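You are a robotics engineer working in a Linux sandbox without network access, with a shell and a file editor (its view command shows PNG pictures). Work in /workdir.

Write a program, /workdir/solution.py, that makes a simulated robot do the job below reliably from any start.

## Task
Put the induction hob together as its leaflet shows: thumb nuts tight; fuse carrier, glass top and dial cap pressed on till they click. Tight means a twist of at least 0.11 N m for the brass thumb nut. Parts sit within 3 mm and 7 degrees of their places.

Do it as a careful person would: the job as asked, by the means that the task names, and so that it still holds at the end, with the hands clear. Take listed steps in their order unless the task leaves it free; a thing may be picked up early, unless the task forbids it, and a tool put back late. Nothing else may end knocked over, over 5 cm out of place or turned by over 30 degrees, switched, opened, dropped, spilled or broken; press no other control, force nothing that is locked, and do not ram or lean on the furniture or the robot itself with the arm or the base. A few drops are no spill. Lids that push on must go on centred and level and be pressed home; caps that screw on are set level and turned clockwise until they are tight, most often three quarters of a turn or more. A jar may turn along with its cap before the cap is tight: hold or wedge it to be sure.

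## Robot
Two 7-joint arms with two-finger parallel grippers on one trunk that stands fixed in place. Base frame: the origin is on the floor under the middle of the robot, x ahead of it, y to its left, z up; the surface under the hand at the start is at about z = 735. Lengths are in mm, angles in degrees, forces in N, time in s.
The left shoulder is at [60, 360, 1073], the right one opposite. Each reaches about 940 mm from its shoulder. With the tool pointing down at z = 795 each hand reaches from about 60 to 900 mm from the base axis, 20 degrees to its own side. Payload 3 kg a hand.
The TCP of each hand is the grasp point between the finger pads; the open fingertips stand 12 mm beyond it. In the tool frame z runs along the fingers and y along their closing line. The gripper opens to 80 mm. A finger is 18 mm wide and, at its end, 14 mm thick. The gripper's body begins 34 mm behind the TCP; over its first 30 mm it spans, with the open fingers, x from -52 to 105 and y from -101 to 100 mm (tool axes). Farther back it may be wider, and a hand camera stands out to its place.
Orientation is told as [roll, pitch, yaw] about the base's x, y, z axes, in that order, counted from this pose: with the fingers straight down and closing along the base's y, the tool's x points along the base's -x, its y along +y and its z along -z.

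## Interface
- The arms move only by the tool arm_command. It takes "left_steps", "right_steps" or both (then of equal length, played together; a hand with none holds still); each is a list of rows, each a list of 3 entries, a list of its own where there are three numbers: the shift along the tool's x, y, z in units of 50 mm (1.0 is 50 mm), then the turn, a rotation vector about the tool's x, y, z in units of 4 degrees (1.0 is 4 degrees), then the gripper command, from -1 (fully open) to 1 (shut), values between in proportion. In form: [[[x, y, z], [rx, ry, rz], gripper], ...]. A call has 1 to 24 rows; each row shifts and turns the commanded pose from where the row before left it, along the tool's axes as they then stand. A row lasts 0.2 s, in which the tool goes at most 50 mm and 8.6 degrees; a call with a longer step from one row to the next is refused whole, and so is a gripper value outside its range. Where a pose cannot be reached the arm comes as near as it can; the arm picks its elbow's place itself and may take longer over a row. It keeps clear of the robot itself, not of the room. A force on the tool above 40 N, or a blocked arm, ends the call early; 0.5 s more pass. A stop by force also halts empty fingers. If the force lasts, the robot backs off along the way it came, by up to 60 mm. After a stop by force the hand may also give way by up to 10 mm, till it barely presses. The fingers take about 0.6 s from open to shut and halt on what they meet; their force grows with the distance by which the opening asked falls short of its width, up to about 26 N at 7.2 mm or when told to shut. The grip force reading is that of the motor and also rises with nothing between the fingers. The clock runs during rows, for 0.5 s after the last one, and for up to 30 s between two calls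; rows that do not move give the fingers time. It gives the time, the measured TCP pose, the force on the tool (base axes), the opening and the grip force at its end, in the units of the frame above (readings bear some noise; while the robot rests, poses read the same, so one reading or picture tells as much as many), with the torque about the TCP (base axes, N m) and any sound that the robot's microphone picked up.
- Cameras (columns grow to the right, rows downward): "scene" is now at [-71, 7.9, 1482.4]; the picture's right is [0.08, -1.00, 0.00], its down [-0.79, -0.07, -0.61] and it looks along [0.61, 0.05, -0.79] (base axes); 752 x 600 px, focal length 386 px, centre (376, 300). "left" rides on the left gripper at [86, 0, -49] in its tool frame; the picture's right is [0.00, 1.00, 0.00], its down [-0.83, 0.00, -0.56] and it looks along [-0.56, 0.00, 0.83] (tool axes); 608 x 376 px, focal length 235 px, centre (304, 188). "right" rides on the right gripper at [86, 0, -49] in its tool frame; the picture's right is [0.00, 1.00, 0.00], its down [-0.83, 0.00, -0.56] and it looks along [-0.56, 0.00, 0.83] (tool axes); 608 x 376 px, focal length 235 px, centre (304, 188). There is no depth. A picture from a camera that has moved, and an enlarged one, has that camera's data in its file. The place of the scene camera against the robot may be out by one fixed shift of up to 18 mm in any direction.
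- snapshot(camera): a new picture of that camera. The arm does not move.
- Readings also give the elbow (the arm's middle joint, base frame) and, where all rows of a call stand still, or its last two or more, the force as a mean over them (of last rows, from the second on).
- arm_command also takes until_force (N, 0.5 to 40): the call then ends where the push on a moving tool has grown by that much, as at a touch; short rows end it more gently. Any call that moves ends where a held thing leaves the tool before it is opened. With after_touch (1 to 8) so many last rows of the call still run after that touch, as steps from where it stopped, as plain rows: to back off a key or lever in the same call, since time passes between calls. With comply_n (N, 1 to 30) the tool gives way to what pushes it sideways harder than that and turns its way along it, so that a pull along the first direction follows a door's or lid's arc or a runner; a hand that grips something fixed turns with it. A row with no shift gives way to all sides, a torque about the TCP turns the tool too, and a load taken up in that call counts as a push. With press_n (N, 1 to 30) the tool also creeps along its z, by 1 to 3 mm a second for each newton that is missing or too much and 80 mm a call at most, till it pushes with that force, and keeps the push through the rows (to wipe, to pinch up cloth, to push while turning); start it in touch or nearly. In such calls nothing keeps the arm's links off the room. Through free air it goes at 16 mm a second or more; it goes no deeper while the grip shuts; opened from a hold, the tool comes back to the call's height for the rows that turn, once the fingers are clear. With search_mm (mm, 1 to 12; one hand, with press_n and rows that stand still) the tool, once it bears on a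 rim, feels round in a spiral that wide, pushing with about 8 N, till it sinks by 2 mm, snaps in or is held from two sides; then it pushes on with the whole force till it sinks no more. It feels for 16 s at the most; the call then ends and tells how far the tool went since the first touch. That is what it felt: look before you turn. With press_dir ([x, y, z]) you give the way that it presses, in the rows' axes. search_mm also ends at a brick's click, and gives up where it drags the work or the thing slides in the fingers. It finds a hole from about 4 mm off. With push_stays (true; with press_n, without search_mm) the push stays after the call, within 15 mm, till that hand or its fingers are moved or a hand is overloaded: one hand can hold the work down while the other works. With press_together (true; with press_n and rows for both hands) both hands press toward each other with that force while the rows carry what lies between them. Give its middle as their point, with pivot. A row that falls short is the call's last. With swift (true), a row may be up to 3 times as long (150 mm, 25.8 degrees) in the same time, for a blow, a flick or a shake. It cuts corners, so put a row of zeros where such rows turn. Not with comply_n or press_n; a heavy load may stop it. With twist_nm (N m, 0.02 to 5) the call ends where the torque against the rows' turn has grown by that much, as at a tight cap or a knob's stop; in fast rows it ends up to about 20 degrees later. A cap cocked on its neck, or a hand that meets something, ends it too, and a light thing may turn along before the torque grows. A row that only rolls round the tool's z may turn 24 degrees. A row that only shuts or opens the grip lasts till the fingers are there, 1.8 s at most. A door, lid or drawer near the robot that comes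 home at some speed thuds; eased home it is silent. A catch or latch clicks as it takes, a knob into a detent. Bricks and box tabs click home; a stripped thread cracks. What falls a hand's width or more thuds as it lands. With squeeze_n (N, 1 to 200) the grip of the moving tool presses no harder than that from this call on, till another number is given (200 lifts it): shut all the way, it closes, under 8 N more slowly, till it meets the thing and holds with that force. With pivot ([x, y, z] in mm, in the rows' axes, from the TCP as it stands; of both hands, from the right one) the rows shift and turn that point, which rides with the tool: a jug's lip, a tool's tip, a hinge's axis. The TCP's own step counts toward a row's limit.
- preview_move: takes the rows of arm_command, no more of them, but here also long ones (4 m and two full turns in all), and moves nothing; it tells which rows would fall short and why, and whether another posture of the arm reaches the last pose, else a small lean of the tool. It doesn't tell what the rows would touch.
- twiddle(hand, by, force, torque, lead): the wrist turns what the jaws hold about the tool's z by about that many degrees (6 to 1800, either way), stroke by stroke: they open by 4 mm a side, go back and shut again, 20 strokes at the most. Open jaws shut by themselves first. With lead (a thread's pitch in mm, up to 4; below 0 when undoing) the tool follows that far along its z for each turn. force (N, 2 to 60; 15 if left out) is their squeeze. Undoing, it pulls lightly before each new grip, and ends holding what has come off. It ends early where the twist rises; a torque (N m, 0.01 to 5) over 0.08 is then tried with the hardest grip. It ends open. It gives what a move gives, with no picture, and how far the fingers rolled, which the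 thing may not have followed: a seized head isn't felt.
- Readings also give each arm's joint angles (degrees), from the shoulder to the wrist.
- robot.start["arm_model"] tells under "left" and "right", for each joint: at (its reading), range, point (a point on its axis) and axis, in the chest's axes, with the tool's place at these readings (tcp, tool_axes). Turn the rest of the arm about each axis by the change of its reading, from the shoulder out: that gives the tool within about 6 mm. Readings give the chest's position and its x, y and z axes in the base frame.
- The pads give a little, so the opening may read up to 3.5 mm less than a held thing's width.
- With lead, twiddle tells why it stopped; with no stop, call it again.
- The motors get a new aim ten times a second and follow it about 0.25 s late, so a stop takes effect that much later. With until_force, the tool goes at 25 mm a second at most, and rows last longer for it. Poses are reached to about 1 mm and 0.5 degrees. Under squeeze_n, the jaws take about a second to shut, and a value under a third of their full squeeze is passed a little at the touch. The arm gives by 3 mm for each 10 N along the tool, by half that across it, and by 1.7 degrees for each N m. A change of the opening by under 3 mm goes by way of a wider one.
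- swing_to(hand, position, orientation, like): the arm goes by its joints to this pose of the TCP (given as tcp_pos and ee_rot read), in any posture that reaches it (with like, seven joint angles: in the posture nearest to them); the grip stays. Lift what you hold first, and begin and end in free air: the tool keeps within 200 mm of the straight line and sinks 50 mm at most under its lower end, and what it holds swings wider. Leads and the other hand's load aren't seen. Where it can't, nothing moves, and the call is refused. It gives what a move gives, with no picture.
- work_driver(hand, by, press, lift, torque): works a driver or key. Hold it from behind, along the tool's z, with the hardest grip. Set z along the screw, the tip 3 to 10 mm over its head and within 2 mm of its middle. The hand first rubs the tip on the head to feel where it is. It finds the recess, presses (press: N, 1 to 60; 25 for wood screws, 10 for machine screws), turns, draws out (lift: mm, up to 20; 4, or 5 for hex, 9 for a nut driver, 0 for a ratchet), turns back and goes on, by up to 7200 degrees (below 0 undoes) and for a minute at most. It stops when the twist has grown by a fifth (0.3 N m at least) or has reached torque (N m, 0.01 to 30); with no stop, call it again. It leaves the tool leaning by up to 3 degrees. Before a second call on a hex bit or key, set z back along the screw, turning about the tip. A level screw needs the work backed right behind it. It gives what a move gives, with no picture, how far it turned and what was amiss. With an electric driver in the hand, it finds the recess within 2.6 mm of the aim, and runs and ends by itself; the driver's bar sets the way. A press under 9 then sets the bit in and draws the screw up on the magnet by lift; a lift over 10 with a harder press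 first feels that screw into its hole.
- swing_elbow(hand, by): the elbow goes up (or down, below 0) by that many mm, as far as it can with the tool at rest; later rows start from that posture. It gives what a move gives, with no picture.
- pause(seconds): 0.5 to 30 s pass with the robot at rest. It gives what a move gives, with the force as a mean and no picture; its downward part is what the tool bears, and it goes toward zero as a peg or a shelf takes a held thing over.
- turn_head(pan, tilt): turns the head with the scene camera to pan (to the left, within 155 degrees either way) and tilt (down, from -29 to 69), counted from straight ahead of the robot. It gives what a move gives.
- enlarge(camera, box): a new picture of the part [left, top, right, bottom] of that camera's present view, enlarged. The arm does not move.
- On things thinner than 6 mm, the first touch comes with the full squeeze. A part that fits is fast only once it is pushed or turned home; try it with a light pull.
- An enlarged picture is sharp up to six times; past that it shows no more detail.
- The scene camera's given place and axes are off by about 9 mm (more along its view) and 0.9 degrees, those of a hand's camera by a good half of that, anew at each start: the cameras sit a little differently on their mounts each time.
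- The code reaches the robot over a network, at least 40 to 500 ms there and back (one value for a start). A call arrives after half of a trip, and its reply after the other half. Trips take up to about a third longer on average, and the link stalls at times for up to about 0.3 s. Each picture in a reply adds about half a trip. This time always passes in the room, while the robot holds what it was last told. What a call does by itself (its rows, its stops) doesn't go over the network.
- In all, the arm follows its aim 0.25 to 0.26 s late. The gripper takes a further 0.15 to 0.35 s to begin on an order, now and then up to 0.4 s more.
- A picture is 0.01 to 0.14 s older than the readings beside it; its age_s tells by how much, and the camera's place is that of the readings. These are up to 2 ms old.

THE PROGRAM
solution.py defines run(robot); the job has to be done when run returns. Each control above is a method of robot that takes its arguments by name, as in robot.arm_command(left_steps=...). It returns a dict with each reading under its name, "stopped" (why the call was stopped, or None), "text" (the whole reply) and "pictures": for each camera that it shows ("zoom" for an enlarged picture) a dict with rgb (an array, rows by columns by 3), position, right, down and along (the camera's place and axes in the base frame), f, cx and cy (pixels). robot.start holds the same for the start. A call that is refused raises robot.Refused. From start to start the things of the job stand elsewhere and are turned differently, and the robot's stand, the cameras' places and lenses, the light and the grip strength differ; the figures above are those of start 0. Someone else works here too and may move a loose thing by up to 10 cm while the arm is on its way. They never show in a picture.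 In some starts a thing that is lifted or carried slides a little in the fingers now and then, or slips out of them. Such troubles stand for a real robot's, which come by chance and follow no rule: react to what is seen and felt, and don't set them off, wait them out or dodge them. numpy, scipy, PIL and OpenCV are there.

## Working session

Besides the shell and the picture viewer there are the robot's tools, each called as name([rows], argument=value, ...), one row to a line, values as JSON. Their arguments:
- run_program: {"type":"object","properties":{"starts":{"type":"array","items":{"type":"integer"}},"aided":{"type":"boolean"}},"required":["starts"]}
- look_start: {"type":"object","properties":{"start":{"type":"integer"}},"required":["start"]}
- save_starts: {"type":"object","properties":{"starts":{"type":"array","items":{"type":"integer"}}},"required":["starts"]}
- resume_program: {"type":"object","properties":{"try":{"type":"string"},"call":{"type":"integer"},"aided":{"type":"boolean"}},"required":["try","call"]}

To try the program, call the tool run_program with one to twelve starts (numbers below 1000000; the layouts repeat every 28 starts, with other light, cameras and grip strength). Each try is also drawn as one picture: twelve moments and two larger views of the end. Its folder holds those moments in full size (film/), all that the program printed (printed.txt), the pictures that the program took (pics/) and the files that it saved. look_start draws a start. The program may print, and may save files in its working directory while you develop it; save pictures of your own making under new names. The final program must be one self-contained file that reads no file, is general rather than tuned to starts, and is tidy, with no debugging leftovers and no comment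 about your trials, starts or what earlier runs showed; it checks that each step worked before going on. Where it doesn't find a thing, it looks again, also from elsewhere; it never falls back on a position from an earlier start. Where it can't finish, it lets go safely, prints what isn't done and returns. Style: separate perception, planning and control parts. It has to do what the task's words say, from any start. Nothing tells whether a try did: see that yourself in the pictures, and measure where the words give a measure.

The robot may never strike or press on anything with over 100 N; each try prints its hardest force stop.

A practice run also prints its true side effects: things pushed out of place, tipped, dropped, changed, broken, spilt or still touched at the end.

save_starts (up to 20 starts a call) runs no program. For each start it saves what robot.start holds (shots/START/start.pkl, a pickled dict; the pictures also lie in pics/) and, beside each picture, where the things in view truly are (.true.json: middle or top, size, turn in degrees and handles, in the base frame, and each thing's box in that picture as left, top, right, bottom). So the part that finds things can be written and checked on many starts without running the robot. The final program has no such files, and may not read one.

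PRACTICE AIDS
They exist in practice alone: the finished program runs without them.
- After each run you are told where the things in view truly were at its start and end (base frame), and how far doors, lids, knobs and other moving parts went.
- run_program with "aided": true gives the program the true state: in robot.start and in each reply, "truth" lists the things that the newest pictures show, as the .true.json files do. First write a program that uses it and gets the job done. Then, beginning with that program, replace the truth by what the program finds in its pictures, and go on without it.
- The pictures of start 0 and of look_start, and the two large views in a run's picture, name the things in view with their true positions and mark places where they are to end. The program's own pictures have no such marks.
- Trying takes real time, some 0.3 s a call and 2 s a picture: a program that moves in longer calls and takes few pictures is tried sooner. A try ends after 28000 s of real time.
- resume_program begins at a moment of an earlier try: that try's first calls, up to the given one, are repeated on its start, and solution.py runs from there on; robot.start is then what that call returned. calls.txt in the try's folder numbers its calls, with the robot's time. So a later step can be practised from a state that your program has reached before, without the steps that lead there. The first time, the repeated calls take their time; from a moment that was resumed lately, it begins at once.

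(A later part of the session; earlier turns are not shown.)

```bash
cd /workdir; cat src/c_models.py src/d_vision.py
```

```text
COIL_AT = np.array([-28.0, 0.0])
EARS = (25.0, 180.0, -70.0)
STUDS = [COIL_AT + 92 * heading(angle)[:2] for angle in EARS]


def base_solids():
    wall = dict(tone="dark", bevel=0.8)
    solids = [box(-146, 146, -108, 108, 4, 7, **wall),
              box(-146, 146, -108, -105, 7, 44, **wall), box(143, 146, -105, 105, 7, 44, **wall),
              box(-146, 56.8, 105, 108, 7, 44, **wall), box(83.2, 146, 105, 108, 7, 44, **wall),
              box(56.8, 83.2, 105, 108, 7, 16, **wall),
              box(-146, -143, -105, -90.2, 7, 44, **wall), box(-146, -143, -19.8, 105, 7, 44, **wall),
              box(-146, -143, -90.2, -19.8, 7, 11.5, **wall),
              rod(45, -35, 1.2, 8.5, 22, "metal"), rod(45, -35, 6, 7, 8.5, "dark"),
              disc(45, -35, 48, 19, "dark"), disc(45, -35, 45.4, 19, "dark")]
    for x, y in STUDS:
        solids += [rod(x, y, 6.2, 7, 38, "dark"), rod(x, y, 2, 38, 52, "white", 1.0)]
    for y in (-72, 60):
        solids += [box(108, 134, y - 5, y + 5, 7, 44, "dark"), rod(121, y, 2.1, 44, 52, "white", 1.5)]
    for x in (-11, 101):
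        solids += [box(x - 5, x + 5, -44, -26, 7, 25.5, "dark"), rod(x, -35, 2.1, 25.5, 33.5, "white", 1.5)]
    for x in (-44, -92):
        solids.append(rod(x, 6, 2.1, 7, 16.5, "white", 1.5))
    for x, y, pin in ((-119, 35, True), (19, 91, True), (19, 35, False), (-119, 91, False)):
        solids += [rod(x, y, 4.5, 7, 12, "dark")] + [rod(x, y, 2.1, 12, 19.3, "white", 1.5)] * pin
    return solids


def rotor_solids():
    solids = [rod(0, 0, 15, 0, 16, "grey"), disc(0, 0, 2.3, 16)]
    for k, side in itertools.product(range(7), (1, -1)):
        frame = pose_of((0, 0, 4.5), turn("z", k * 360 / 7) @ turn("x", 25) @ turn("z", 11 * side))
        solids.append(box(14, 42.5, -7 * side, 1.4 * side, -0.5, 0.5, "grey", 0, frame))
    return solids


def bracket_solids():
    return [box(-63, 63, -10, 10, 0, 4, "dark"), rod(0, 0, 17, 0, 12, "dark", 1.2), disc(0, 0, 13, 12.2, "white"),
            disc(-56, 0, 2.5, 4), disc(56, 0, 2.5, 4)]


def guide_solids():
    return [box(-36, 36, -9, 9, 0, 3, "white"), box(-36, 36, 5, 9, 3, 27, "white"),
            disc(-24, -2, 2.5, 3), disc(24, -2, 2.5, 3)]


def main_board_solids():
    return [box(-75, 75, -35, 35, 0, 2, "yellow", 0), box(-32.5, 1, -22.5, -5, 2, 23.2, "dark", 1.2),
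            box(17.2, 51, 15.7, 28.2, 2, 19.5, "dark", 1.2), box(-61.7, -43.5, -20, -4, 2, 16, "wood", 1.0),
            rod(-38, -28, 4, 2, 13, "dark"), rod(-3.6, 19.6, 11.5, 2, 9.2, "copper", 4),
            box(-58.5, -21.5, 12.4, 15.5, 2, 9, "white"), box(-58.5, -21.5, 28.5, 31.6, 2, 9, "white"),
            box(-58.5, -55.5, 15.5, 28.5, 2, 9, "white"), box(-24.5, -21.5, 15.5, 28.5, 2, 9, "white"),
            disc(69, 28, 3.1, 2), disc(-69, -28, 3.1, 2), disc(16, -12, 2.4, 2), disc(56, -12, 2.4, 2)]


def fuse_solids():
    return [box(-15, 15, -6, 6, 0, 19, "red", 0.8), patch(-10, 10, -2, 2, 19.2, "white")]


def sink_solids():
    solids = [box(-28, 28, -17, 17, 6, 11, "metal"), rod(-20, 0, 1.8, 0, 6, "metal"), rod(20, 0, 1.8, 0, 6, "metal")]
    return solids + [box(x - 1.15, x + 1.15, -17, 17, 11, 27, "metal") for x in np.linspace(-26.9, 26.9, 8)]


def grille_solids():
    return [box(-1.9, 1.9, -34.6, 34.6, 0, 24, "grey")] + [
        box(1.9 * sx, 6 * sx, 30 * sy, 40 * sy, 0, 24, "grey", 0.8) for sx in (1, -1) for sy in (1, -1)]


def inlet_solids():
    return [box(-16.6, 16.6, -11.5, 4.5, 0, 20, "grey", 0.8), box(-12.7, 12.7, 4.5, 8.3, 0, 20, "grey"),
            box(-16.6, 16.6, 8.3, 11.5, 0, 20, "grey", 0.8),
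            box(-7.4, -6.6, -8.2, -3.2, 20, 21.5, "brass", 0), box(6.6, 7.4, -8.2, -3.2, 20, 21.5, "brass", 0)]


def coil_solids():
    solids = [rod(0, 0, 78, 0, 8, "dark", 0.5), disc(0, 0, 74.8, 8, "copper"),
              rod(0, 0, 17, 8, 17, "dark"), disc(0, 0, 7.5, 17)]
    for angle in EARS:
        solids += [box(76, 101, -8, 8, 0, 4, "dark", frame=flat_pose(0, 0, 0, angle)),
                   disc(*92 * heading(angle)[:2], 2.4, 4)]
    return solids + [box(17, 75, -6.3, 6.3, 8, 8.3, "dark", 0, flat_pose(0, 0, 0, 60 * k)) for k in range(6)]


def sensor_solids():
    return [rod(0, 0, 11, 9, 16.6, "white"), rod(0, 0, 7, 0, 9, "white"), disc(0, 0, 7, 16.9, "metal")]


def nut_solids():
    return [rod(0, 0, 9, 0, 12, "brass"), disc(0, 0, 2.3, 12)]


def key_board_solids():
    return [box(-17, 17, -85, 85, 0, 2, "green", 0), box(-8, 8, -18, 2, 2, 13, "white", 0.8),
            box(-8, 8, -50, -34, 2, 13, "metal"), rod(0, -42, 3, 13, 34.5, "metal", 1.5),
            disc(0, 60, 3, 2), disc(0, -72, 3, 2), disc(0, 44, 1.7, 2), disc(0, 16, 1.7, 2)]


def display_solids():
    return [box(-9.8, 9.8, -18.8, 18.8, 5.8, 18, "white", 0.3), patch(-9.5, 9.5, -18.5, 18.5, 18, "red"),
            rod(0, -14, 1.2, 0, 5.8, "metal"), rod(0, 14, 1.2, 0, 5.8, "metal")]


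def glass_solids():
    return [box(-156.2, 156.2, -118.1, 118.1, 0, 30.5, "grey", 0.5), patch(-143, 143, -105, 105, 30.5, "glass"),
            disc(121, -42, 4.7, 30.5), patch(110, 132, 10.5, 48.7, 30.5, "red"), disc(-28, 0, 82.6, 30.5, "glass")]


def shaft_solids():
    """As much of the dial's shaft as stands out of the glass."""
    return [rod(0, 0, 3, 0, 10.7, "metal", 1.5)]


def cap_solids():
    return [rod(0, 0, 16.2, 0, 14.6, "metal", 0.3), rod(0, 0, 14.5, 14.6, 16.2, "metal")]


def rack_solids():
    return [box(-95, 95, -25, 25, 0, 10, "wood", 0.6), disc(54.5, 0, 7.5, 10), disc(-1, -14, 1.8, 10), disc(-1, 14, 1.8, 10)]


def rest_solids():
    return [box(x - 10, x + 10, -122, 122, 0, 28, "wood") for x in (-80, 80)] + [box(-70, 70, -14, 14, 0, 9, "wood")]


def leaflet_solids():
    """The leaning sheet and its foot; x runs along the lower edge and y to the back."""
    return [box(-210, 210, -1, 1, 0, 298, "print", 0, pose_of((0, -95.5, 0), turn("x", -28))),
            box(-210, 210, -90, 96.5, 0, 2, "white", 0)]


def column_solids():
    """The robot's arm up to its shoulder."""
    return [rod(0, 0, 100, 0, 420, "white")]


def ring_solids():
    """The ring printed on the glass: an edge with no other near it."""
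    return [rod(-28, 0, 82.6, 30.1, 30.5, "glass")]


def gripper_solids(opening):
    """The hand in its tool frame: body, cable box, camera and its arm, then the two fingers."""
    solids = [box(-21, 21, -102, 102, -112, -35, "white"), box(-53, -21, -17, 17, -82, -43, "dark"),
              box(-17, 17, -20, 20, -31, 0, "dark", frame=pose_of((86, 0, -54), turn("y", -34))),
              box(20, 85, -8, 8, -100, -68, "dark")]
    for side in (1, -1):
        inner = side * opening / 2
        slant = pose_of((0, inner + side * 10.5, -6.5), turn("x", side * 31))
        solids += [box(-9, 9, inner, inner + side * 14, -6.5, 11.7, "dark"),
                   box(-10, 10, -4, 4, -22, 0, "white", frame=slant),
                   box(-10.5, 10.5, inner + side * 10, inner + side * 27, -35, -23, "white")]
    return solids


SHAPES = {name: Shape(build(), step) for name, build, step in (
    ("base", base_solids, 3.0), ("rotor", rotor_solids, 2.0), ("bracket", bracket_solids, 2.0),
    ("guide", guide_solids, 1.6), ("main board", main_board_solids, 2.0), ("fuse", fuse_solids, 1.0),
    ("sink", sink_solids, 2.0), ("grille", grille_solids, 1.5), ("inlet", inlet_solids, 1.0),
    ("coil", coil_solids, 3.0), ("sensor", sensor_solids, 1.0), ("nut", nut_solids, 0.8),
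    ("key board", key_board_solids, 2.0), ("display", display_solids, 1.2), ("glass", glass_solids, 4.0),
    ("shaft", shaft_solids, 0.6), ("cap", cap_solids, 1.2), ("rack", rack_solids, 3.0),
    ("rest", rest_solids, 4.0), ("leaflet", leaflet_solids, 8.0), ("column", column_solids, 30.0),
    ("ring", ring_solids, 4.0))}

# The least turn about its upright axis that leaves a thing as it was; 0 for round things.
SYMMETRY = {"rotor": 360 / 7, "bracket": 180, "fuse": 180, "sink": 180, "grille": 180, "display": 180, "rest": 180,
            "sensor": 0, "nut": 0, "shaft": 0, "cap": 0}


@functools.lru_cache(maxsize=None)
def hand_shape(opening):
    return Shape(gripper_solids(opening)[4:], 2.0)


@functools.lru_cache(maxsize=None)
def hand_points(opening):
    """Points over the hand: dense on the fingers, sparse on the rest."""
    clouds = [np.vstack([solid.corners, solid.edges(step)[0], solid.skin(step)[0]])
              for solid in gripper_solids(opening) for step in [3.0 if solid.half.max() < 15 else 7.0]]
    points = np.vstack(clouds)
    return points[points[:, 2] > -100]

# ======================================================================================
# Perception: pictures, and the fitting of shapes to their edges
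# ======================================================================================

@dataclass(eq=False)
class Body:
    """A thing at a pose."""
    kind: str
    pose: np.ndarray
    shape: Shape = None

    def __post_init__(self):
        self.shape = self.shape or SHAPES[self.kind]

    @property
    def centre(self):
        return apply(self.pose, self.shape.centre)

    @property
    def cloud(self):
        return apply(self.pose, self.shape.cloud)

    def hides(self, points, eye):
        back = inverse(self.pose)
        way, start = eye - points, self.centre - points
        share = np.clip((start * way).sum(1) / (way * way).sum(1), 0, 1)
        near = np.linalg.norm(start - share[:, None] * way, axis=1) < self.shape.radius
        hidden = np.zeros(len(points), bool)
        if near.any():
            hidden[near] = self.shape.hides(apply(back, points[near]), apply(back, eye))
        return hidden


@dataclass(eq=False)
class Mount:
    """How a camera really sits, against the place that its pictures state, and the table's colour as it sees it."""
    offset: np.ndarray = field(default_factory=lambda: np.eye(4))
    table: np.ndarray = None


class Picture:
    def __init__(self, data, mount, screens=()):
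        """Screens are bodies that move with the camera and hide things from it: the fingers."""
        self.rgb = np.ascontiguousarray(data["rgb"])
        axes = Rotation.from_matrix(np.array([data["right"], data["down"], data["along"]]).T).as_matrix()
        self.stated = pose_of(data["position"], axes)
        self.focal, self.middle = data["f"], np.array([data["cx"], data["cy"]]) - 0.5
        self.mount, self.screens = mount, list(screens)
        self._slopes = None

    @property
    def pose(self):
        return self.stated @ self.mount.offset

    @property
    def eye(self):
        return self.pose[:3, 3]

    def project(self, points):
        local = apply(inverse(self.pose), points)
        return self.middle + self.focal * local[..., :2] / np.maximum(local[..., 2:], 1.0)

    def on_plane(self, pixels, z):
        flat = (np.asarray(pixels, float) - self.middle) / self.focal
        rays = np.concatenate([flat, np.ones_like(flat[..., :1])], -1) @ self.pose[:3, :3].T
        return self.eye + rays * ((z - self.eye[2]) / np.minimum(rays[..., 2:], -1e-3))

    def holds(self, pixels, margin=2):
        size = np.array(self.rgb.shape[1::-1])
        return np.all((pixels > margin) & (pixels < size - 1 - margin), axis=-1)

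    def shows(self, points, others=()):
        seen = self.holds(self.project(points))
        for body in itertools.chain(self.screens, others):
            seen[seen] = ~body.hides(points[seen], self.eye)
        return seen

    @property
    def slopes(self):
        """Colour gradients along columns and rows, with the shadows lifted."""
        if self._slopes is None:
            smooth = cv2.GaussianBlur(np.sqrt(self.rgb.astype(np.float32) + 12) * 16, (0, 0), 0.8)
            self._slopes = [cv2.Scharr(smooth, cv2.CV_32F, dx, 1 - dx, scale=1 / 32) for dx in (1, 0)]
        return self._slopes


def sample(image, pixels, fill=0):
    pixels = pixels.astype(np.float32)
    return cv2.remap(image, pixels[..., 0], pixels[..., 1], cv2.INTER_LINEAR, borderValue=fill)


class EdgeMatch:
    """The visible edge points of a body in one picture, each with the picture's edges across it."""

    def __init__(self, body, picture, others, reach):
        self.body, self.picture = body, picture
        local, tangent, weight, owner = body.shape.outline(apply(inverse(body.pose), picture.eye))
        points = apply(body.pose, local)
        pixels = picture.project(points)
        along = picture.project(apply(body.pose, local + 0.1 * tangent)) - pixels
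        self.whole = weight.sum()
        depth = apply(inverse(picture.pose), points)[:, 2]
        scale = np.maximum(depth, 1.0) / picture.focal
        slant = np.linalg.norm(along, axis=1) * scale / 0.1
        seen = picture.shows(points, [b for b in others if b is not body]) & (slant > 0.25)
        self.local, self.pixels, self.scale, self.owner = local[seen], pixels[seen], scale[seen], owner[seen]
        self.weight = weight[seen] * np.minimum(slant[seen], 1.0)
        self.tangent = unit(along[seen])
        self.normal = self.tangent[:, ::-1] * (1, -1)
        self.offsets, self.strength = self._find(reach) if seen.any() else (np.zeros((0, 1)), np.zeros((0, 1)))

    def _find(self, reach):
        span = int(np.ceil(reach / np.median(self.scale))) + 3
        steps = np.arange(-span, span + 1.0)
        grid = self.pixels[:, None] + steps[:, None] * self.normal[:, None]
        gx, gy = (sum(sample(image, grid + t * self.tangent[:, None]) for t in (-1.5, 0, 1.5)) / 3
                  for image in self.picture.slopes)
        across, along = (np.sqrt(((gx * way[:, :1, None] + gy * way[:, 1:, None]) ** 2).mean(2))
                         for way in (self.normal, self.tangent))
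        before, here, after = across[:, :-2], across[:, 1:-1], across[:, 2:]
        peak = (here >= before) & (here > after) & (here > 0.9) & (along[:, 1:-1] < 0.55 * here)
        fine = 0.5 * (before - after) / np.minimum(before - 2 * here + after, -1e-6)
        return steps[1:-1] + np.where(peak, fine, 0), np.where(peak, here / (here + 4.0), 0)

    def misses(self, reach):
        """For each point: how far the likeliest edge is off (mm), and how much that counts."""
        moved = ((self.picture.project(apply(self.body.pose, self.local)) - self.pixels) * self.normal).sum(1)
        miss = (self.offsets - moved[:, None]) * self.scale[:, None]
        width = np.maximum(0.6 * reach, 0.9 * self.scale)[:, None]
        liking = self.strength * np.exp(-0.5 * (miss / width) ** 2)
        rows, best = np.arange(len(miss)), liking.argmax(1)
        return miss[rows, best], liking[rows, best]

    def jacobians(self):
        """Change of the misses with a small shift and turn of the body, and of the camera."""
        camera = self.picture.pose
        world = apply(self.body.pose, self.local)
        seen = apply(inverse(camera), world)
        by_seen = np.c_[self.normal, -(self.normal * seen[:, :2]).sum(1) / seen[:, 2]]
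        by_world = by_seen @ camera[:3, :3].T
        return (np.c_[by_world, np.cross(world - self.body.pose[:3, 3], by_world)],
                -np.c_[by_seen, np.cross(seen, by_seen)])


@dataclass
class Belief:
    """What is known of a pose before the fit: its spread (mm, degrees) along and about given axes."""
    spread: tuple
    axes: np.ndarray = field(default_factory=lambda: np.eye(3))

    @property
    def root(self):
        spread = np.array(self.spread, float) * np.repeat([1, np.pi / 180], 3)
        return np.kron(np.eye(2), self.axes.T) / spread[:, None]


LYING = Belief((20, 20, 0.05, 0.03, 0.03, 20))
LOOSE = Belief((20, 20, 3, 3, 3, 20))
FIXED = Belief((0.01,) * 6)
MOUNTED = Belief((5, 5, 8, 0.6, 0.6, 0.6))


@dataclass
class Support:
    """How much of a body's outline is in view, and the share of that which the pictures bear out."""
    seen: float
    borne: float


def fit(beliefs, pictures, others=(), reaches=(2.0, 1.0, 0.5, 0.35), mounts=(), mounted=MOUNTED):
    """Moves the bodies (and the given camera mounts) till their edges lie on those of the pictures."""
    bodies = list(beliefs)
    slot = {item: slice(6 * k, 6 * k + 6) for k, item in enumerate([*bodies, *mounts])}
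    first = {body: body.pose for body in bodies}
    others = [*bodies, *(b for b in others if b not in beliefs)]
    for reach in reaches:
        matches = [EdgeMatch(b, p, others, 1.5 * reach) for b in bodies for p in pictures]
        for _ in range(4):
            normal, pull = np.zeros((6 * len(slot),) * 2), np.zeros(6 * len(slot))
            for match in matches:
                miss, liking = match.misses(reach)
                rows = np.zeros((len(miss), len(pull)))
                rows[:, slot[match.body]], by_camera = match.jacobians()
                if match.picture.mount in slot:
                    rows[:, slot[match.picture.mount]] = by_camera
                weight = liking * match.weight / (0.3 ** 2 + match.scale ** 2)
                normal += rows.T @ (rows * weight[:, None])
                pull += rows.T @ (weight * miss)
            for item, at in slot.items():
                now, then, root = ((item.pose, first[item], beliefs[item].root) if item in beliefs
                                   else (item.offset, np.eye(4), mounted.root))
                strayed = np.r_[now[:3, 3] - then[:3, 3], to_rotvec(now[:3, :3] @ then[:3, :3].T)]
                normal[at, at] += root.T @ root
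                pull[at] -= root.T @ root @ strayed
                if item in beliefs and SYMMETRY.get(item.kind) == 0:
                    normal[at, at][3:, 3:] += 1e8 * np.outer(now[:3, 2], now[:3, 2])
            step = np.linalg.solve(normal, pull)
            for item, at in slot.items():
                shift, rotation = step[at][:3], from_rotvec(step[at][3:])
                if item in beliefs:
                    item.pose = pose_of(item.pose[:3, 3] + shift, rotation @ item.pose[:3, :3])
                else:
                    item.offset = item.offset @ pose_of(shift, rotation)
    return {body: support([m for m in matches if m.body is body]) for body in bodies}


def support(matches):
    borne = sum((m.weight * (m.misses(0.7)[1] > 0.14)).sum() for m in matches)
    seen = sum(m.weight.sum() for m in matches)
    return Support(seen / max(sum(m.whole for m in matches), 1e-6), borne / max(seen, 1e-6))


def calibrate_on_fingers(picture):
    """A first estimate of a hand camera's mount, from where it sees the hand's own fingers."""
    fingers, picture.screens = picture.screens, []
    tried = []
    for start in itertools.product((-4, 4), (-4, 4), (-11, 0, 11)):
        picture.mount.offset = pose_of(start)
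        result = fit({fingers[0]: FIXED}, [picture], reaches=(5, 2.5, 1), mounts=[picture.mount],
                     mounted=Belief((5, 5, 8, 0.02, 0.02, 0.1)))
        tried.append((result[fingers[0]].borne, picture.mount.offset))
    picture.mount.offset, picture.screens = max(tried, key=lambda item: item[0])[1], fingers


def calibrate_on_glass(glass, base, pictures, others, mounts):
    """Fits the mounts together with the glass and the base, beginning with the ring, which can't be mistaken.

    Their heights stay as stated unless the pictures clearly say otherwise.
    """
    ring, stated = Body("ring", glass.pose), [glass.pose[2, 3], base.pose[2, 3]]
    fit({ring: Belief((20, 20, 0.02, 0.01, 0.01, 0.01))}, pictures, [], (24, 12, 6, 3), mounts)
    glass.pose = ring.pose
    fit(dict.fromkeys((glass, base), Belief((20, 20, 3, 0.1, 0.1, 5))), pictures, others, (8, 4, 2, 0.8), mounts)
    if abs(glass.pose[2, 3] - stated[0]) < 3:
        for body, z in zip((glass, base), stated):
            body.pose = flat_pose(*body.pose[:2, 3], z, yaw_of(body.pose))
        fit(dict.fromkeys((glass, base), Belief((5, 5, 0.005, 0.01, 0.01, 2))), pictures, others, (2, 1, 0.8), mounts)
```

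```bash
cd /workdir; cat src/e_find.py src/e_scene.py
```

```text
# ======================================================================================
# Perception: finding the table and the things on it by colour and silhouette
# ======================================================================================

@dataclass(eq=False)
class Table:
    """The table top: a rectangle whose x axis points away from the robot."""
    pose: np.ndarray
    half: np.ndarray

    @property
    def z(self):
        return self.pose[2, 3]

    def outline(self, margin=0.0, far=None):
        x, y = self.half + margin
        back = x if far is None else self.half[0] + far
        return apply(self.pose, [(-x, -y, 0), (back, -y, 0), (back, y, 0), (-x, y, 0)])

    def inset(self, points):
        """How far each point lies inside the table's edge."""
        return (self.half - np.abs(apply(inverse(self.pose), points)[..., :2])).min(-1)

    def grid(self, step, inset=0.0):
        xs, ys = (spaced(inset - half, half - inset, step) for half in self.half)
        return apply(self.pose, [(x, y, 0) for x in xs for y in ys])


# Mean and spread of each tone's log(red / green), log(blue / green) and log(green), less the table's.
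TONES = {"table": ((0, 0, -0.15), (0.022, 0.035, 0.45)),
         "dark": ((0.09, 0.15, -1.35), (0.08, 0.10, 0.42)), "glass": ((0.13, 0.15, -0.8), (0.05, 0.07, 0.8)),
         "grey": ((0.09, 0.17, -0.38), (0.035, 0.05, 0.36)), "metal": ((0.14, 0.11, -0.15), (0.04, 0.05, 0.42)),
         "white": ((0.14, 0.10, 0.15), (0.04, 0.05, 0.25)), "print": ((0.15, 0.10, -0.1), (0.05, 0.07, 0.7)),
         "brass": ((0.27, -0.5, -0.25), (0.09, 0.26, 0.45)), "yellow": ((0.31, -0.55, -0.05), (0.06, 0.25, 0.3)),
         "copper": ((0.9, -0.4, -1.25), (0.28, 0.25, 0.5)), "red": ((0.72, 0.06, -0.8), (0.26, 0.09, 0.45)),
         "green": ((-0.85, -0.43, -0.15), (0.32, 0.15, 0.3)), "wood": ((0.38, -0.22, -0.15), (0.08, 0.12, 0.42))}
LABELS = {tone: index for index, tone in enumerate([*TONES, "hole"])}


def colours(rgb):
    red, green, blue = cv2.split(np.log(cv2.GaussianBlur(rgb, (0, 0), 0.6).astype(np.float32) + 10))
    return cv2.merge([red - green, blue - green, green])


def table_colour(picture, within=None):
    """The colour of the table: the greenest of the large, even areas (within the mask, if one is given)."""
    colour = colours(picture.rgb)
    rough = cv2.morphologyEx(colour, cv2.MORPH_GRADIENT, np.ones((5, 5)))
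    even = (rough[..., 2] < 0.15) & (colour[..., 2] > 3.9) & (True if within is None else within)
    values = colour[even]
    if len(values) < 200:
        return None
    counts, *edges = np.histogram2d(values[:, 0], values[:, 1], 100, [(-0.5, 0.5)] * 2)
    counts = ndimage.gaussian_filter(counts, 1.2)
    peaks = np.argwhere((counts == ndimage.maximum_filter(counts, 7)) & (counts > 0.04 * counts.max()))
    hue = min(edges[0][peaks] + 0.005, key=lambda peak: peak[0] + 0.3 * peak[1])
    return np.median(values[np.abs(values[:, :2] - hue).max(1) < 0.03], axis=0)


def likeness(colour, tone):
    """From 0 to 1: how well each pixel, less the table's colour, suits the tone."""
    mean, spread = (np.float32(v) for v in TONES[tone])
    off = (colour - mean) / spread
    return 1 / (1 + (np.einsum("ijk,ijk->ij", off, off) / 7) ** 2)


def find_table(pictures, z, within=None):
    """The least rectangle round what the pictures show of the table's colour."""
    points = []
    for picture in pictures:
        area = None if within is None else area_of(picture, within.outline(60))
        colour = table_colour(picture, area)
        if colour is None:
            continue
        mask = (likeness(colours(picture.rgb) - colour, "table") > 0.4) & (True if area is None else area)
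        mask = cv2.morphologyEx(mask.astype(np.uint8), cv2.MORPH_OPEN, np.ones((5, 5)))
        _, labels, stats, _ = cv2.connectedComponentsWithStats(mask)
        pixels = np.argwhere((mask > 0) & (stats[labels, cv2.CC_STAT_AREA] > 700))[::3, ::-1]
        points.append(picture.on_plane(pixels, z)[:, :2])
    centre, size, angle = cv2.minAreaRect(np.vstack(points).astype(np.float32))
    quarter = max(range(4), key=lambda k: heading(angle + 90 * k)[:2] @ centre)
    return Table(flat_pose(*centre, z, angle + 90 * quarter), np.roll(size, quarter) / 2)


def area_of(picture, corners):
    """The pixels that show a flat polygon."""
    mask = np.zeros(picture.rgb.shape[:2], np.uint8)
    rim = np.linspace(corners, np.roll(corners, 1, 0), 30).reshape(-1, 3)
    rim = rim[apply(inverse(picture.pose), rim)[:, 2] > 20]
    if len(rim):
        fill(mask, picture.project(rim).clip(-9e3, 9e3), 1)
    return mask > 0


def fill(image, pixels, value):
    cv2.fillConvexPoly(image, cv2.convexHull((pixels * 8 + 0.5).astype(np.int32)), value, shift=3)


def paint(image, picture, bodies, corner=(0, 0), shrink=1):
    """Draws the tones of the bodies into a picture of labels, the lowest solids first."""
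    solids = []
    for body in bodies:
        points = apply(body.pose, body.shape.corners)
        pixels = picture.project(points) / shrink - corner
        for solid, part in zip(body.shape.solids, body.shape.parts):
            top = solid.pose[:3, 3] + np.sign(body.pose[2, 2]) * (solid.half[2] + 0.1 * solid.flat) * UP
            solids.append((body.pose[2, 3] + top[2] * body.pose[2, 2] if abs(body.pose[2, 2]) > 0.7
                           else points[part, 2].max(), pixels[part], solid.tone))
    for _, pixels, tone in sorted(solids, key=lambda solid: solid[0]):
        fill(image, pixels - 0.5 * unit(pixels - pixels.mean(0)), LABELS[tone])
    return image


class Evidence:
    """What the colours of one picture say, given the table and the bodies that are already known."""

    def __init__(self, picture, table, known=()):
        self.picture = picture
        self.hidden = cv2.dilate(paint(np.zeros(picture.rgb.shape[:2], np.uint8), picture, picture.screens),
                                 np.ones((7, 7))) > 0
        self.on_table = area_of(picture, table.outline(-3)) & ~self.hidden
        bare = self.on_table & (paint(np.zeros(self.hidden.shape, np.uint8), picture, known) == 0)
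        colour = table_colour(picture, bare)
        if colour is not None and (bare.mean() > 0.1 or picture.mount.table is None):
            picture.mount.table = colour
        self.colour = colours(picture.rgb) - (picture.mount.table if picture.mount.table is not None else (0, 0, 5))
        plain = cv2.morphologyEx(np.uint8((likeness(self.colour, "table") > 0.6) & self.on_table), cv2.MORPH_OPEN, np.ones((5, 5)))
        border = self.on_table & ~area_of(picture, table.outline(-25))
        if plain.any():
            fill(plain, np.argwhere(plain)[:, ::-1], 1)
        self.on_table &= ~border | (plain > 0)
        self.explain(known)

    def explain(self, known):
        labels = paint(np.zeros(self.hidden.shape, np.uint8), self.picture, known)
        explained = np.where(self.on_table | (labels > 0), 0, 0.6).astype(np.float32)
        for tone, label in LABELS.items():
            near = cv2.dilate((labels == label).astype(np.uint8), np.ones((3, 3))) > 0
            if near.any():
                explained = np.maximum(explained, near * likeness(self.colour, tone if tone in TONES else "dark"))
        self.odd, self.layers = np.where(self.hidden, 0, 1 - explained), {}

    def layer(self, tone, shrink=1):
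        """For each pixel: how much better a thing of this tone would explain it; for no tone, how odd it is."""
        if (tone, shrink) not in self.layers:
            if shrink > 1:
                layer = cv2.blur(self.layer(tone), (shrink, shrink))[::shrink, ::shrink].copy()
            elif tone is None:
                layer = self.odd
            else:
                like = likeness(self.colour, tone)
                layer = np.where(self.hidden, 0, like * self.odd - (1 - like) * (1 - 0.8 * self.odd))
            self.layers[tone, shrink] = layer
        return self.layers[tone, shrink]

    def size(self, shape, point):
        """About how many pixels a shape spans at a point."""
        depth = max(apply(inverse(self.picture.pose), point)[2], 20)
        return np.sqrt(np.prod((shape.high - shape.low)[:2])) * self.picture.focal / depth

    def match(self, bodies, reach):
        """Slides each silhouette by up to a share of its radius: its best score, at most 1, and the body there."""
        shape, middle = bodies[0].shape, self.picture.project(bodies[0].centre)
        size = self.size(shape, bodies[0].centre)
        shrink = int(np.ceil(size / 30))
        reach = int(reach * shape.radius / np.sqrt(np.prod((shape.high - shape.low)[:2])) * size / shrink) + 1
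        hulls = self.picture.project(np.vstack([apply(body.pose, shape.hull) for body in bodies]))
        side = fft.next_fast_len(int(2 * (min(np.abs(hulls - middle).max() / shrink, 80) + reach + 4)), real=True)
        corner = np.round(middle / shrink - side / 2)
        window = np.float32([[1, 0, -corner[0]], [0, 1, -corner[1]]])
        spectra = fft.rfft2([cv2.warpAffine(self.layer(tone, shrink), window, (side, side), flags=cv2.INTER_NEAREST)
                             for tone in [None, *shape.tones]])
        found = []
        for body in bodies:
            labels = paint(np.zeros((side, side), np.uint8), self.picture, [body], corner, shrink)
            inside = np.sign(labels)
            ring = cv2.dilate(inside, np.ones((7, 7))) - cv2.dilate(inside, np.ones((3, 3)))
            weights = np.float32([ring * (-0.5 * inside.sum() / max(ring.sum(), 1)), *(labels == LABELS[t] for t in shape.tones)])
            scores = fft.irfft2((spectra * fft.rfft2(weights).conj()).sum(0), (side, side)) / max(inside.sum(), 1)
            _, score, _, at = cv2.minMaxLoc(np.roll(scores, (reach, reach), (0, 1))[:2 * reach + 1, :2 * reach + 1])
            moved = self.picture.on_plane(middle + shrink * np.subtract(at, reach), body.centre[2])
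            found.append((score, Body(body.kind, shifted(body.pose, moved - self.picture.on_plane(middle, body.centre[2])))))
        return found

    def spots(self, shape, z):
        """Points at the height z near which the colours suit the shape, each with its promise."""
        size = self.size(shape, self.picture.on_plane(np.array(self.hidden.shape[::-1]) / 2, z))
        shrink = int(np.ceil(size / 16))
        suits = np.max([self.layer(tone, shrink) for tone in shape.tones], axis=0).clip(0)
        suits = cv2.GaussianBlur(suits, (0, 0), size / shrink / 3) - 0.6 * cv2.GaussianBlur(suits, (0, 0), size / shrink)
        suits *= cv2.dilate(np.uint8(self.on_table), np.ones((9, 9)))[::shrink, ::shrink]
        peaks = np.argwhere((suits > 0.1) & (suits == cv2.dilate(suits, np.ones((11, 11)))))
        return [(suits[row, column], self.picture.on_plane((shrink * column, shrink * row), z)) for row, column in peaks]

    def clarity(self, points, known):
        """How well the picture shows the points: unhidden, large, and from above."""
        way = self.picture.eye - points.mean(0)
        sharp = min(3.0, self.picture.focal / np.linalg.norm(way))
        return self.picture.shows(points, known).mean() ** 2 * unit(way)[2] ** 2 * sharp ** 0.5


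def resting(kind, attitude, spot, yaw):
    """The pose of a thing that lies in the given attitude with its middle over the spot."""
    shape, rotation = SHAPES[kind], turn("z", yaw) @ attitude
    middle = rotation @ shape.centre
    return pose_of(spot - np.array([middle[0], middle[1], (shape.hull @ rotation[2]).min()]), rotation)


def guesses(kind, evidences, known, floor, attitudes):
    """Scored bodies whose silhouettes suit the pictures; floor gives the height on which a thing lies at a point."""
    shape, spots, found = SHAPES[kind], [], []
    for evidence in evidences:
        for promise, spot in evidence.spots(shape, floor(None) + shape.centre[2]):
            spot = evidence.picture.on_plane(evidence.picture.project(spot), floor(spot) + shape.centre[2])
            round_it = spot + [0.7 * shape.radius * heading(angle) + shape.centre[2] * UP for angle in range(0, 360, 45)]
            spots.append((promise * evidence.clarity(round_it, known), evidence, spot - shape.centre[2] * UP))
    taken = []
    for promise, evidence, spot in sorted(spots, key=lambda item: -item[0]):
        repeats = sum(np.linalg.norm(spot - other) < shape.radius for other in taken)
        if repeats > 1 or len(taken) > 1200 / max(shape.radius, 70) or promise < 0.02:
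            continue
        taken.append(spot)
        tried = evidence.match([Body(kind, resting(kind, attitude, spot, yaw))
                                for attitude in attitudes for yaw in yaws(kind, attitude)], 0.9)
        best = max(score for score, _ in tried)
        found += [item for item in tried if item[0] > max(0.12, best - 0.1)]
    return found


def yaws(kind, attitude):
    period = SYMMETRY.get(kind, 360) if abs(attitude[2, 2]) > 0.99 else 360
    shape = SHAPES[kind]
    slender = np.divide(*np.sort((shape.high - shape.low)[:2]))
    return spaced(0, period, np.clip(min(600 / shape.radius, 36 * slender), 5.5, 20))


def distinct(scored, most):
    """The best of the scored bodies, without near repeats."""
    kept = []
    for _, body in sorted(scored, key=lambda item: -item[0]):
        if len(kept) < most and not any(alike(body, other, 0.4 * body.shape.radius, 25) for other in kept):
            kept.append(body)
    return kept


def alike(one, other, near, turned):
    if np.linalg.norm(one.centre - other.centre) > near or one.pose[:3, 2] @ other.pose[:3, 2] < 0.97:
        return False
    period = SYMMETRY.get(one.kind, 360)
    return period == 0 or abs(wrap(yaw_of(inverse(one.pose) @ other.pose), period)) < turned


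def merit(body, evidences, known):
    """Fits a guessed body to the pictures that show it best, and rates it from 0 to 1."""
    points = body.cloud[::len(body.shape.cloud) // 40]
    ranked = sorted(((evidence.clarity(points, known), k) for k, evidence in enumerate(evidences)), reverse=True)
    chosen = [evidences[k] for value, k in ranked[:2] if value >= 0.5 * ranked[0][0]]
    span = np.clip(body.shape.radius / 10, 3, 16)
    borne = fit({body: LYING}, [e.picture for e in chosen], known, np.geomspace(span, 1, 3 + int(span / 6)))[body].borne
    return max(0.0, np.mean([evidence.match([body], 0)[0][0] for evidence in chosen])) ** 0.5 * borne


def overlap(one, other):
    """The share of one body that lies in the other."""
    if np.linalg.norm(one.centre - other.centre) > one.shape.radius + other.shape.radius:
        return 0.0
    return float((other.shape.gap(apply(inverse(other.pose) @ one.pose, one.shape.skin[::3])) < 1.0).mean())


def recognise(wanted, evidences, known, floor, attitudes=attitudes, least=0.3):
    """Finds as many of the wanted kinds as the pictures show, the surest first: {body: merit}."""
    for evidence in evidences:
        evidence.explain(known)
    rated = []
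    for kind in set(wanted):
        scored = guesses(kind, evidences, known, floor, attitudes(kind))
        rated += [(merit(body, evidences, known), body) for body in distinct(scored, 3 + 2 * wanted.count(kind))]
        for evidence in evidences:
            evidence.layers.clear()
    found = {}
    for rating, body in sorted(rated, key=lambda item: -item[0] * item[1].shape.radius ** 0.15):
        free = all(max(overlap(body, other), overlap(other, body)) < 0.2 for other in found)
        if rating > least and free and [b.kind for b in found].count(body.kind) < wanted.count(body.kind):
            found[body] = rating
    return found


def find_leaflet(evidences, table):
    """Places the leaflet so that all views see print on it, and some view sees past its rim."""
    sheet, foot = (solid.pose for solid in SHAPES["leaflet"].solids)

    def probes(out):
        rim = [apply(sheet, [(x, 0, -149 - out) for x in spaced(-210, 210, 50)])]
        for side in (210 + out, -210 - out):
            rim += [apply(sheet, [(side, 0, z) for z in (-130, -90, -40, 30)]), apply(foot, [(side, y, 0) for y in (-60, 0, 60)])]
        return np.maximum(np.vstack(rim), (-np.inf, -np.inf, 0))

    def solidity(points):
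        value = np.full(points.shape[:-1], 2.0, np.float32)
        for evidence in evidences:
            layer = np.where(evidence.hidden, 2, evidence.layer("print"))
            value = np.minimum(value, sample(layer, evidence.picture.project(points), 2))
        return np.where(value > 1, 0, value)

    spots, angles = table.grid(24, 80), np.arange(0, 360, 7.5)
    for margin in (22, 10, 5):
        scores = [solidity(spots[:, None] + probes(-margin) @ turn("z", yaw).T).mean(1)
                  - 0.5 * solidity(spots[:, None] + probes(margin) @ turn("z", yaw).T).mean(1) for yaw in angles]
        row, column = np.unravel_index(np.argmax(scores), np.shape(scores))
        spot, yaw, steps = spots[column], angles[row], np.linspace(-1.2, 1.2, 9) * margin
        spots, angles = spot + [(x, y, 0) for x in steps for y in steps], yaw + steps / 3
    return Body("leaflet", flat_pose(*spot, yaw)) if np.max(scores) > 0.5 else None


def odd_spots(evidences, table, known, step=3):
    """Places over the table where every view shows something that the known bodies do not explain."""
    xs, ys = (np.arange(8 - half, half - 8, step) for half in table.half)
    points = apply(table.pose, np.stack(np.meshgrid(ys, (5.0, 12.0, 20.0), xs), -1)[..., [2, 0, 1]])
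    least = np.full(points.shape[:3], 2.0, np.float32)
    for evidence in evidences:
        evidence.explain(known)
        covered = evidence.hidden | (paint(np.zeros(evidence.hidden.shape, np.uint8), evidence.picture, known) > 0)
        layer = np.where(covered, 2, evidence.layer(None))
        least = np.minimum(least, [sample(layer, pixels, 2) for pixels in evidence.picture.project(points)])
    mask = cv2.morphologyEx(np.uint8(((least > 0.7) & (least <= 1)).any(0)), cv2.MORPH_OPEN, np.ones((2, 2)))
    _, labels, stats, _ = cv2.connectedComponentsWithStats(mask)
    areas = stats[1:, cv2.CC_STAT_AREA] * step ** 2
    return [points[0][labels == k + 1].mean(0) for k in np.argsort(-areas) if areas[k] > 130]


class Scene:
    """What is known of the table and the things on it."""

    def __init__(self, table):
        self.table, self.bodies = table, []
        self.parents = {}  # for each part that has been put on: the thing that it rides on

    def first(self, kind):
        return next((body for body in self.bodies if body.kind == kind), None)

    def loose(self, *kinds):
        """The parts that have not been put on yet; of all kinds if none is given."""
        kinds = kinds or [seat.kind for seat in LEAFLET if seat.kind != "glass"]
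        return [body for body in self.bodies if body.kind in kinds and body not in self.parents]

    def missing(self):
        """The kinds of the parts that have not been found."""
        kinds = ["base"] + [seat.kind for seat in LEAFLET]
        for body in self.bodies:
            if body.kind in kinds:
                kinds.remove(body.kind)
        return kinds

    def family(self, body):
        """A body and all that rides on it."""
        children = [child for child, parent in self.parents.items() if parent is body]
        return [body] + [member for child in children for member in self.family(child)]

    def without(self, *bodies):
        gone = [member for body in bodies for member in self.family(body)]
        return [body for body in self.bodies if body not in gone]

    def move(self, body, pose):
        change = pose @ inverse(body.pose)
        for member in self.family(body):
            member.pose = squared(change @ member.pose)

    def floor(self, point):
        """The height at which a thing would stand at this point; pegs sink into the rack."""
        heights = [self.table.z]
        for kind, height in (("rack", 3), ("glass", 30.5), ("base", 7)) if point is not None else ():
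            body = self.first(kind)
            if body and np.all(np.abs(apply(inverse(body.pose), point)[:2]) < body.shape.high[:2]):
                heights.append(body.pose[2, 3] + height)
        return max(heights)

    def explains(self, point):
        """Whether a known thing is at this point; things may stand in the rack, though."""
        return any(body.shape.gap(apply(inverse(body.pose), point)) < 5 for body in self.bodies if body.kind != "rack")

    def belief(self, body, shift=20.0, turned=20.0):
        """How far a thing at rest may be from where it is thought to be."""
        tippy = len(attitudes(body.kind)) > 1 or tilt_of(body.pose) > 1
        height = 3.0 if tippy or body.pose[2, 3] > self.table.z + 1 else 0.3
        return Belief((shift, shift, height, *[4.0 if tippy else 0.1] * 2, turned))

    def trial(self, body, pose, pictures, belief, reaches=(3, 1.5, 0.7, 0.4)):
        """Fits a body, starting from a pose: the share of its edges that are borne out, and the pose found."""
        trial = Body(body.kind, pose)
        result = fit({trial: belief}, pictures, [other for other in self.bodies if other is not body], reaches)[trial]
        return result.borne if result.seen > 0.04 else 0.0, trial.pose

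    def refit(self, body, pictures, belief, reaches=(3, 1.5, 0.7, 0.4), least=0.42, starts=()):
        """Fits a body anew, also from other starts; it and its riders take the best pose if that is borne out."""
        borne, pose = self.trial(body, body.pose, pictures, belief, reaches)
        for start in starts:
            other = self.trial(body, start, pictures, belief, reaches)
            borne, pose = other if other[0] > borne + 0.02 else (borne, pose)
        if borne > least:
            self.move(body, pose)
        return borne > least
```

```bash
cd /workdir; cat src/f_reach.py src/g_relief.py
```

```text
# ======================================================================================
# Planning: what the arms reach and what the hands would touch
# ======================================================================================

CAMERA_IN_TOOL = pose_of((85.8, 0, -48.7), turn("y", -34.2) @ turn("z", 90))


@dataclass
class Posture:
    """An arm's joint angles for one pose of its tool, and how far they are from being strained."""
    joints: np.ndarray
    elbow: np.ndarray
    wrist: np.ndarray
    slack: float
    strain: float


class Reach:
    """Inverse kinematics of one arm, for postures with the elbow up."""
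    UPPER, FORE, OFFSET, WRIST_SIDE, WRIST_BACK = 316.0, 384.0, 82.5, 88.0, 207.0

    def __init__(self, side, model, chest):
        self.sign = 1 if side == "right" else -1
        self.shoulder = np.add(chest, model["point"][0])
        self.limits = np.array(model["range"], float)
        self.barred = []  # poses that the arm has turned out not to reach

    def span(self, point):
        return float(np.linalg.norm((np.asarray(point) - self.shoulder)[:2]))

    def polar(self, tool, joints):
        """A pose as span, bearing, height, lean and twist: the terms in which the arm moves smoothly."""
        outward = bearing(tool[:3, 3] - self.shoulder)
        lean = lean_of(tool)
        about = outward - self.sign * joints[6]
        twist = about + wrap(yaw_of(lean.T @ tool[:3, :3] @ TOOL_DOWN) - about)
        tip = turn("z", -outward) @ to_rotvec(lean)
        return np.array([self.span(tool[:3, 3]), outward, tool[2, 3], tip[0], tip[1], twist])

    def from_polar(self, polar):
        span, outward, z, *tip, twist = polar
        lean = from_rotvec(turn("z", outward) @ [*tip, 0])
        return pose_of((*(self.shoulder + span * heading(outward))[:2], z), lean @ turn("z", twist) @ TOOL_DOWN)

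    def arc(self, start, start_joints, goal, goal_joints, level=False):
        """Poses round the shoulder, turning the way that the last joint allows; if level, a load does not tip."""
        a, b = self.polar(start, start_joints), self.polar(goal, goal_joints)
        count = int(max(distance(start, goal) / 42, (abs(b[5] - a[5]) + np.degrees(np.linalg.norm((b - a)[3:5]))) / 8))
        shares = np.linspace(0, 1, count + 2)[1:]
        poses = [self.from_polar(a + share * (b - a)) for share in shares]
        if level:
            twist = b[5] - a[5] + wrap(yaw_of(goal[:3, :3] @ start[:3, :3].T) - b[5] + a[5])
            poses = [pose_of(pose[:3, 3], turn("z", share * twist) @ start[:3, :3]) for pose, share in zip(poses, shares)]
        return poses

    def solve(self, tool):
        """The least strained posture that reaches the pose, or None."""
        def dot(a, b):
            return (a * b).sum(-1)

        def swept(a, b, axis):
            return np.degrees(np.arctan2(dot(np.cross(a, b), axis), dot(a, b)))

        x, y, z = tool[:3, :3].T
        outward = tool[:3, 3] - self.shoulder
        roll = np.degrees(np.arctan2(outward @ y, -outward @ x)) + np.tile(np.arange(-120, 121, 6.0), 2)
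        side = -np.outer(np.cos(np.radians(roll)), x) + np.outer(np.sin(np.radians(roll)), y)
        wrist = tool[:3, 3] - self.WRIST_BACK * z - self.WRIST_SIDE * side
        length = np.linalg.norm(self.shoulder - wrist, axis=1)
        home = (self.shoulder - wrist) / length[:, None]
        upper, fore = np.hypot(self.UPPER, self.OFFSET), np.hypot(self.FORE, self.OFFSET)
        kink_upper, kink_fore = np.arctan2(self.OFFSET, self.UPPER), np.arctan2(self.OFFSET, self.FORE)
        at_wrist = np.arccos(np.clip((length ** 2 + fore ** 2 - upper ** 2) / (2 * length * fore), -1, 1))
        at_elbow = np.arccos(np.clip((upper ** 2 + fore ** 2 - length ** 2) / (2 * upper * fore), -1, 1))
        share = np.cos(at_wrist + kink_fore) / np.maximum(np.hypot(dot(home, side), home @ z), 1e-6)
        branch = np.repeat([1, -1], len(roll) // 2)
        bend = np.arctan2(-home @ z, -dot(home, side)) + branch * np.arccos(np.clip(share, -1, 1))
        back = -np.cos(bend)[:, None] * side - np.sin(bend)[:, None] * z
        hinge = unit(np.cross(home, back))
        elbow = wrist + fore * (np.cos(at_wrist)[:, None] * home + np.sin(at_wrist)[:, None] * np.cross(hinge, home))
        chord = unit(elbow - self.shoulder)
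        arm = np.cos(kink_upper) * chord - np.sin(kink_upper) * np.cross(hinge, chord)
        ahead = np.where(dot(arm[:, :2], -home[:, :2]) >= 0, 1.0, -1.0)
        pan = np.arctan2(ahead * arm[:, 1], ahead * arm[:, 0])
        pitch_axis = np.stack([-np.sin(pan), np.cos(pan), 0 * pan], 1)
        joints = np.stack([
            self.sign * np.degrees(pan), ahead * np.degrees(np.arccos(arm[:, 2])),
            self.sign * swept(pitch_axis, hinge, arm), np.degrees(np.pi - at_elbow + kink_upper + kink_fore),
            self.sign * swept(hinge, np.cross(side, z), -back), wrap(90 - np.degrees(bend) - 70) + 70,
            wrap(self.sign * roll - self.limits[6].mean()) + self.limits[6].mean()], 1)
        slack = np.minimum(joints - self.limits[:, 0], self.limits[:, 1] - joints).min(1)
        slack = np.minimum(slack, upper + fore - length)
        lifted = unit(elbow - wrist - dot(elbow - wrist, home)[:, None] * home)[:, 2]
        level = np.linalg.norm(home[:, :2], axis=1)
        swivel = np.degrees(np.arccos(np.clip(lifted / np.maximum(level, 0.3), -1, 1)))
        good = (np.abs(share) <= 1) & (slack > 0) & (swivel < 55) & (np.abs(joints[:, 4]) < 100)
        if not good.any():
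            return None
        strain = np.where(good, swivel / 60 + np.abs(joints[:, 4]) / 200 + 3 * np.exp(-slack / 8), np.inf)
        best = strain.argmin()
        return Posture(joints[best], elbow[best], wrist[best], float(slack[best]), float(strain[best]))


def lean_of(tool):
    """The least rotation that takes a tool pointing straight down to this tool's direction."""
    axis = np.cross(-UP, tool[:3, 2])
    return from_rotvec(unit(axis) * np.arctan2(np.linalg.norm(axis), -tool[2, 2]))



class Relief:
    """A height map of the table and all that stands on it, with copies grown by the safety margins.

    What lies round the table is not known: the hands stay high there, and never pass its far edge.
    Cover is the height up to which things not yet seen may stand on it.
    """
    MARGINS = (1, 3, 6, 14)
    OVERHANG = 160

    def __init__(self, table, bodies, cover=0.0):
        self.table, self.bodies = table, list(bodies)
        half = table.half + self.OVERHANG + 20
        self.to_cells = pose_of((*half, 0)) @ inverse(table.pose)
        self.tenths = np.full(np.int32(2 * half), 20000, np.int16)
        self._fill(table.outline(200, far=-5), table.z + max(cover, 110))
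        self._fill(table.outline(self.OVERHANG, far=-5), table.z + cover)
        for top, points in sorted((prism for body in bodies for prism in self._prisms(body)), key=lambda p: p[0]):
            self._fill(points, top)
        self._grown = {0: self.tenths}

    @staticmethod
    def _prisms(body):
        for solid in body.shape.bulk:
            corners = apply(body.pose, solid.corners)
            if np.ptp(corners[:, 2]) < 60 or solid.round:
                yield corners[:, 2].max(), corners
            else:
                points = body.cloud
                yield from ((z + 8, points[points[:, 2] > z - 8]) for z in np.arange(corners[:, 2].min(), corners[:, 2].max(), 8))

    def _fill(self, points, top):
        fill(self.tenths, apply(self.to_cells, points)[:, 1::-1], round(10 * (top - self.table.z)))

    def height(self, points, margin):
        if margin not in self._grown:
            kernel = cv2.getStructuringElement(cv2.MORPH_ELLIPSE if margin < 8 else cv2.MORPH_RECT, (2 * margin + 1,) * 2)
            self._grown[margin] = cv2.dilate(self.tenths, kernel)
        cells = np.clip(np.round(apply(self.to_cells, points)[..., :2]).astype(int), 0, np.subtract(self.tenths.shape, 1))
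        return self.table.z + self._grown[margin][cells[..., 0], cells[..., 1]] / 10

    def headroom(self, points, margin):
        return float((points[:, 2] - self.height(points, margin)).min())

    def room(self, points, below=0.5):
        """The widest margin that the points keep to all sides; 0 where they would touch."""
        kept = 0
        for margin in self.MARGINS:
            if self.headroom(points, margin) < below:
                break
            kept = margin
        return kept


def arm_points(tool, posture):
    """Points on the underside of the wrist and the forearm."""
    flange = apply(tool, (0, 0, -150))
    centres = np.vstack([flange, np.linspace(apply(tool, (0, 0, -207)), posture.wrist, 2),
                         np.linspace(posture.wrist, posture.elbow, 6)[1:]])
    ball = np.array([heading(a) * np.cos(dip) - np.sin(dip) * UP for a in range(0, 360, 30) for dip in (0, 0.8)] + [-UP])
    return (centres[:, None] + 62 * ball).reshape(-1, 3)


@dataclass
class Stance:
    """A hand at a pose that it reaches without touching anything, and what that costs in risk."""
    tool: np.ndarray
    posture: Posture
    cost: float


def stance(reach, tool, opening, relief):
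    """Judges a pose of a hand; None where it is not possible."""
    if reach.span(tool[:3, 3]) > 915 or any(distance(tool, bar) < 50 and angle_between(tool, bar) < 25 for bar in reach.barred):
        return None
    room = relief.room(apply(tool, hand_points(round(opening))))
    posture = reach.solve(tool) if room else None
    if posture is None or posture.slack < 2 or relief.headroom(arm_points(tool, posture), 14) < 0:
        return None
    return Stance(tool, posture, posture.strain + 2.0 / room + max(0.0, 340 - reach.span(tool[:3, 3])) / 30)


def arms_apart(one, other):
    lines = [np.vstack([np.linspace(s.tool[:3, 3], s.posture.wrist, 4), np.linspace(s.posture.wrist, s.posture.elbow, 6)])
             for s in (one, other)]
    return np.linalg.norm(lines[0][:, None] - lines[1], axis=-1).min() > 190


CRADLE_OPENING = 50
RIMS = {"glass": 30.5, "base": 44.0}


def cradle(half, corner, rotation, height):
    """The tool's pose, in a box's frame, at which its open pads straddle a corner down to that height."""
    pads = sorted((np.array(list(itertools.product((-9, 9), (side * CRADLE_OPENING / 2,), (-6.5, 11.5)))) @ rotation.T
                   for side in (1, -1)), key=lambda pad: -corner[0] * pad[:, 0].mean())
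    x, y = (corner[k] * (half[k] - (corner[k] * pads[k][:, k]).min()) for k in (0, 1))
    tips = [pads[k][(corner[k] * pads[k][:, k] + 0.01 * pads[k][:, 2]).argmin(), 2] for k in (0, 1)]
    return pose_of((x, y, height - np.mean(tips)), rotation)


def plan_cradles(reaches, kind, poses, relief):
    """The cheapest two grips, at opposite corners, that hold the glass or the base at all the poses: (cost, grips) or None."""
    half, rim = SHAPES[kind].high, RIMS[kind]

    def options(reach, corner):
        corners = [apply(pose, np.multiply(corner + (0,), half)) for pose in poses]
        farthest = int(np.argmax([reach.span(point) for point in corners]))
        outward = bearing(corners[farthest] - reach.shoulder) - yaw_of(poses[farthest])
        inward = bearing(corner) + 180
        found = []
        ways = (outward, outward + wrap(inward - outward) / 2)
        for depth, camera, lean, towards in itertools.product((20, 11.5), (0, 180), (0, 9, 18, 27), ways):
            cost = lean / 25 + camera / 120 + (20 - depth) / 10
            if any(option[0] < cost + 0.4 for option in found):
                continue
            off = np.radians(towards - inward)
            if (lean == 0 and towards != outward) or lean * abs(np.sin(off)) > 15 or lean * np.cos(off) < -7:
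                continue
            leaning = turn("z", towards) @ turn("y", -lean) @ turn("z", -towards)
            grip = cradle(half, corner, leaning @ turn("z", inward + camera) @ TOOL_DOWN, rim - depth)
            stances = []
            for pose in poses:
                stances.append(stance(reach, shifted(pose @ grip, -6 * pose[:3, :3] @ heading(inward)), CRADLE_OPENING, relief))
                if stances[-1] is None or reach.solve(pose @ grip) is None:
                    break
            else:
                if np.ptp([s.posture.joints[6] for s in stances]) < 170:
                    found.append((max(s.cost for s in stances) + cost, grip, stances))
        return min(found, key=lambda option: option[0], default=None)

    plans = []
    for corner in itertools.product((1, -1), repeat=2):
        left = options(reaches[0], corner)
        right = left and options(reaches[1], (-corner[0], -corner[1]))
        if right and all(map(arms_apart, left[2], right[2])):
            plans.append((left[0] + right[0], (left[1], right[1])))
    return min(plans, key=lambda plan: plan[0], default=None)
```

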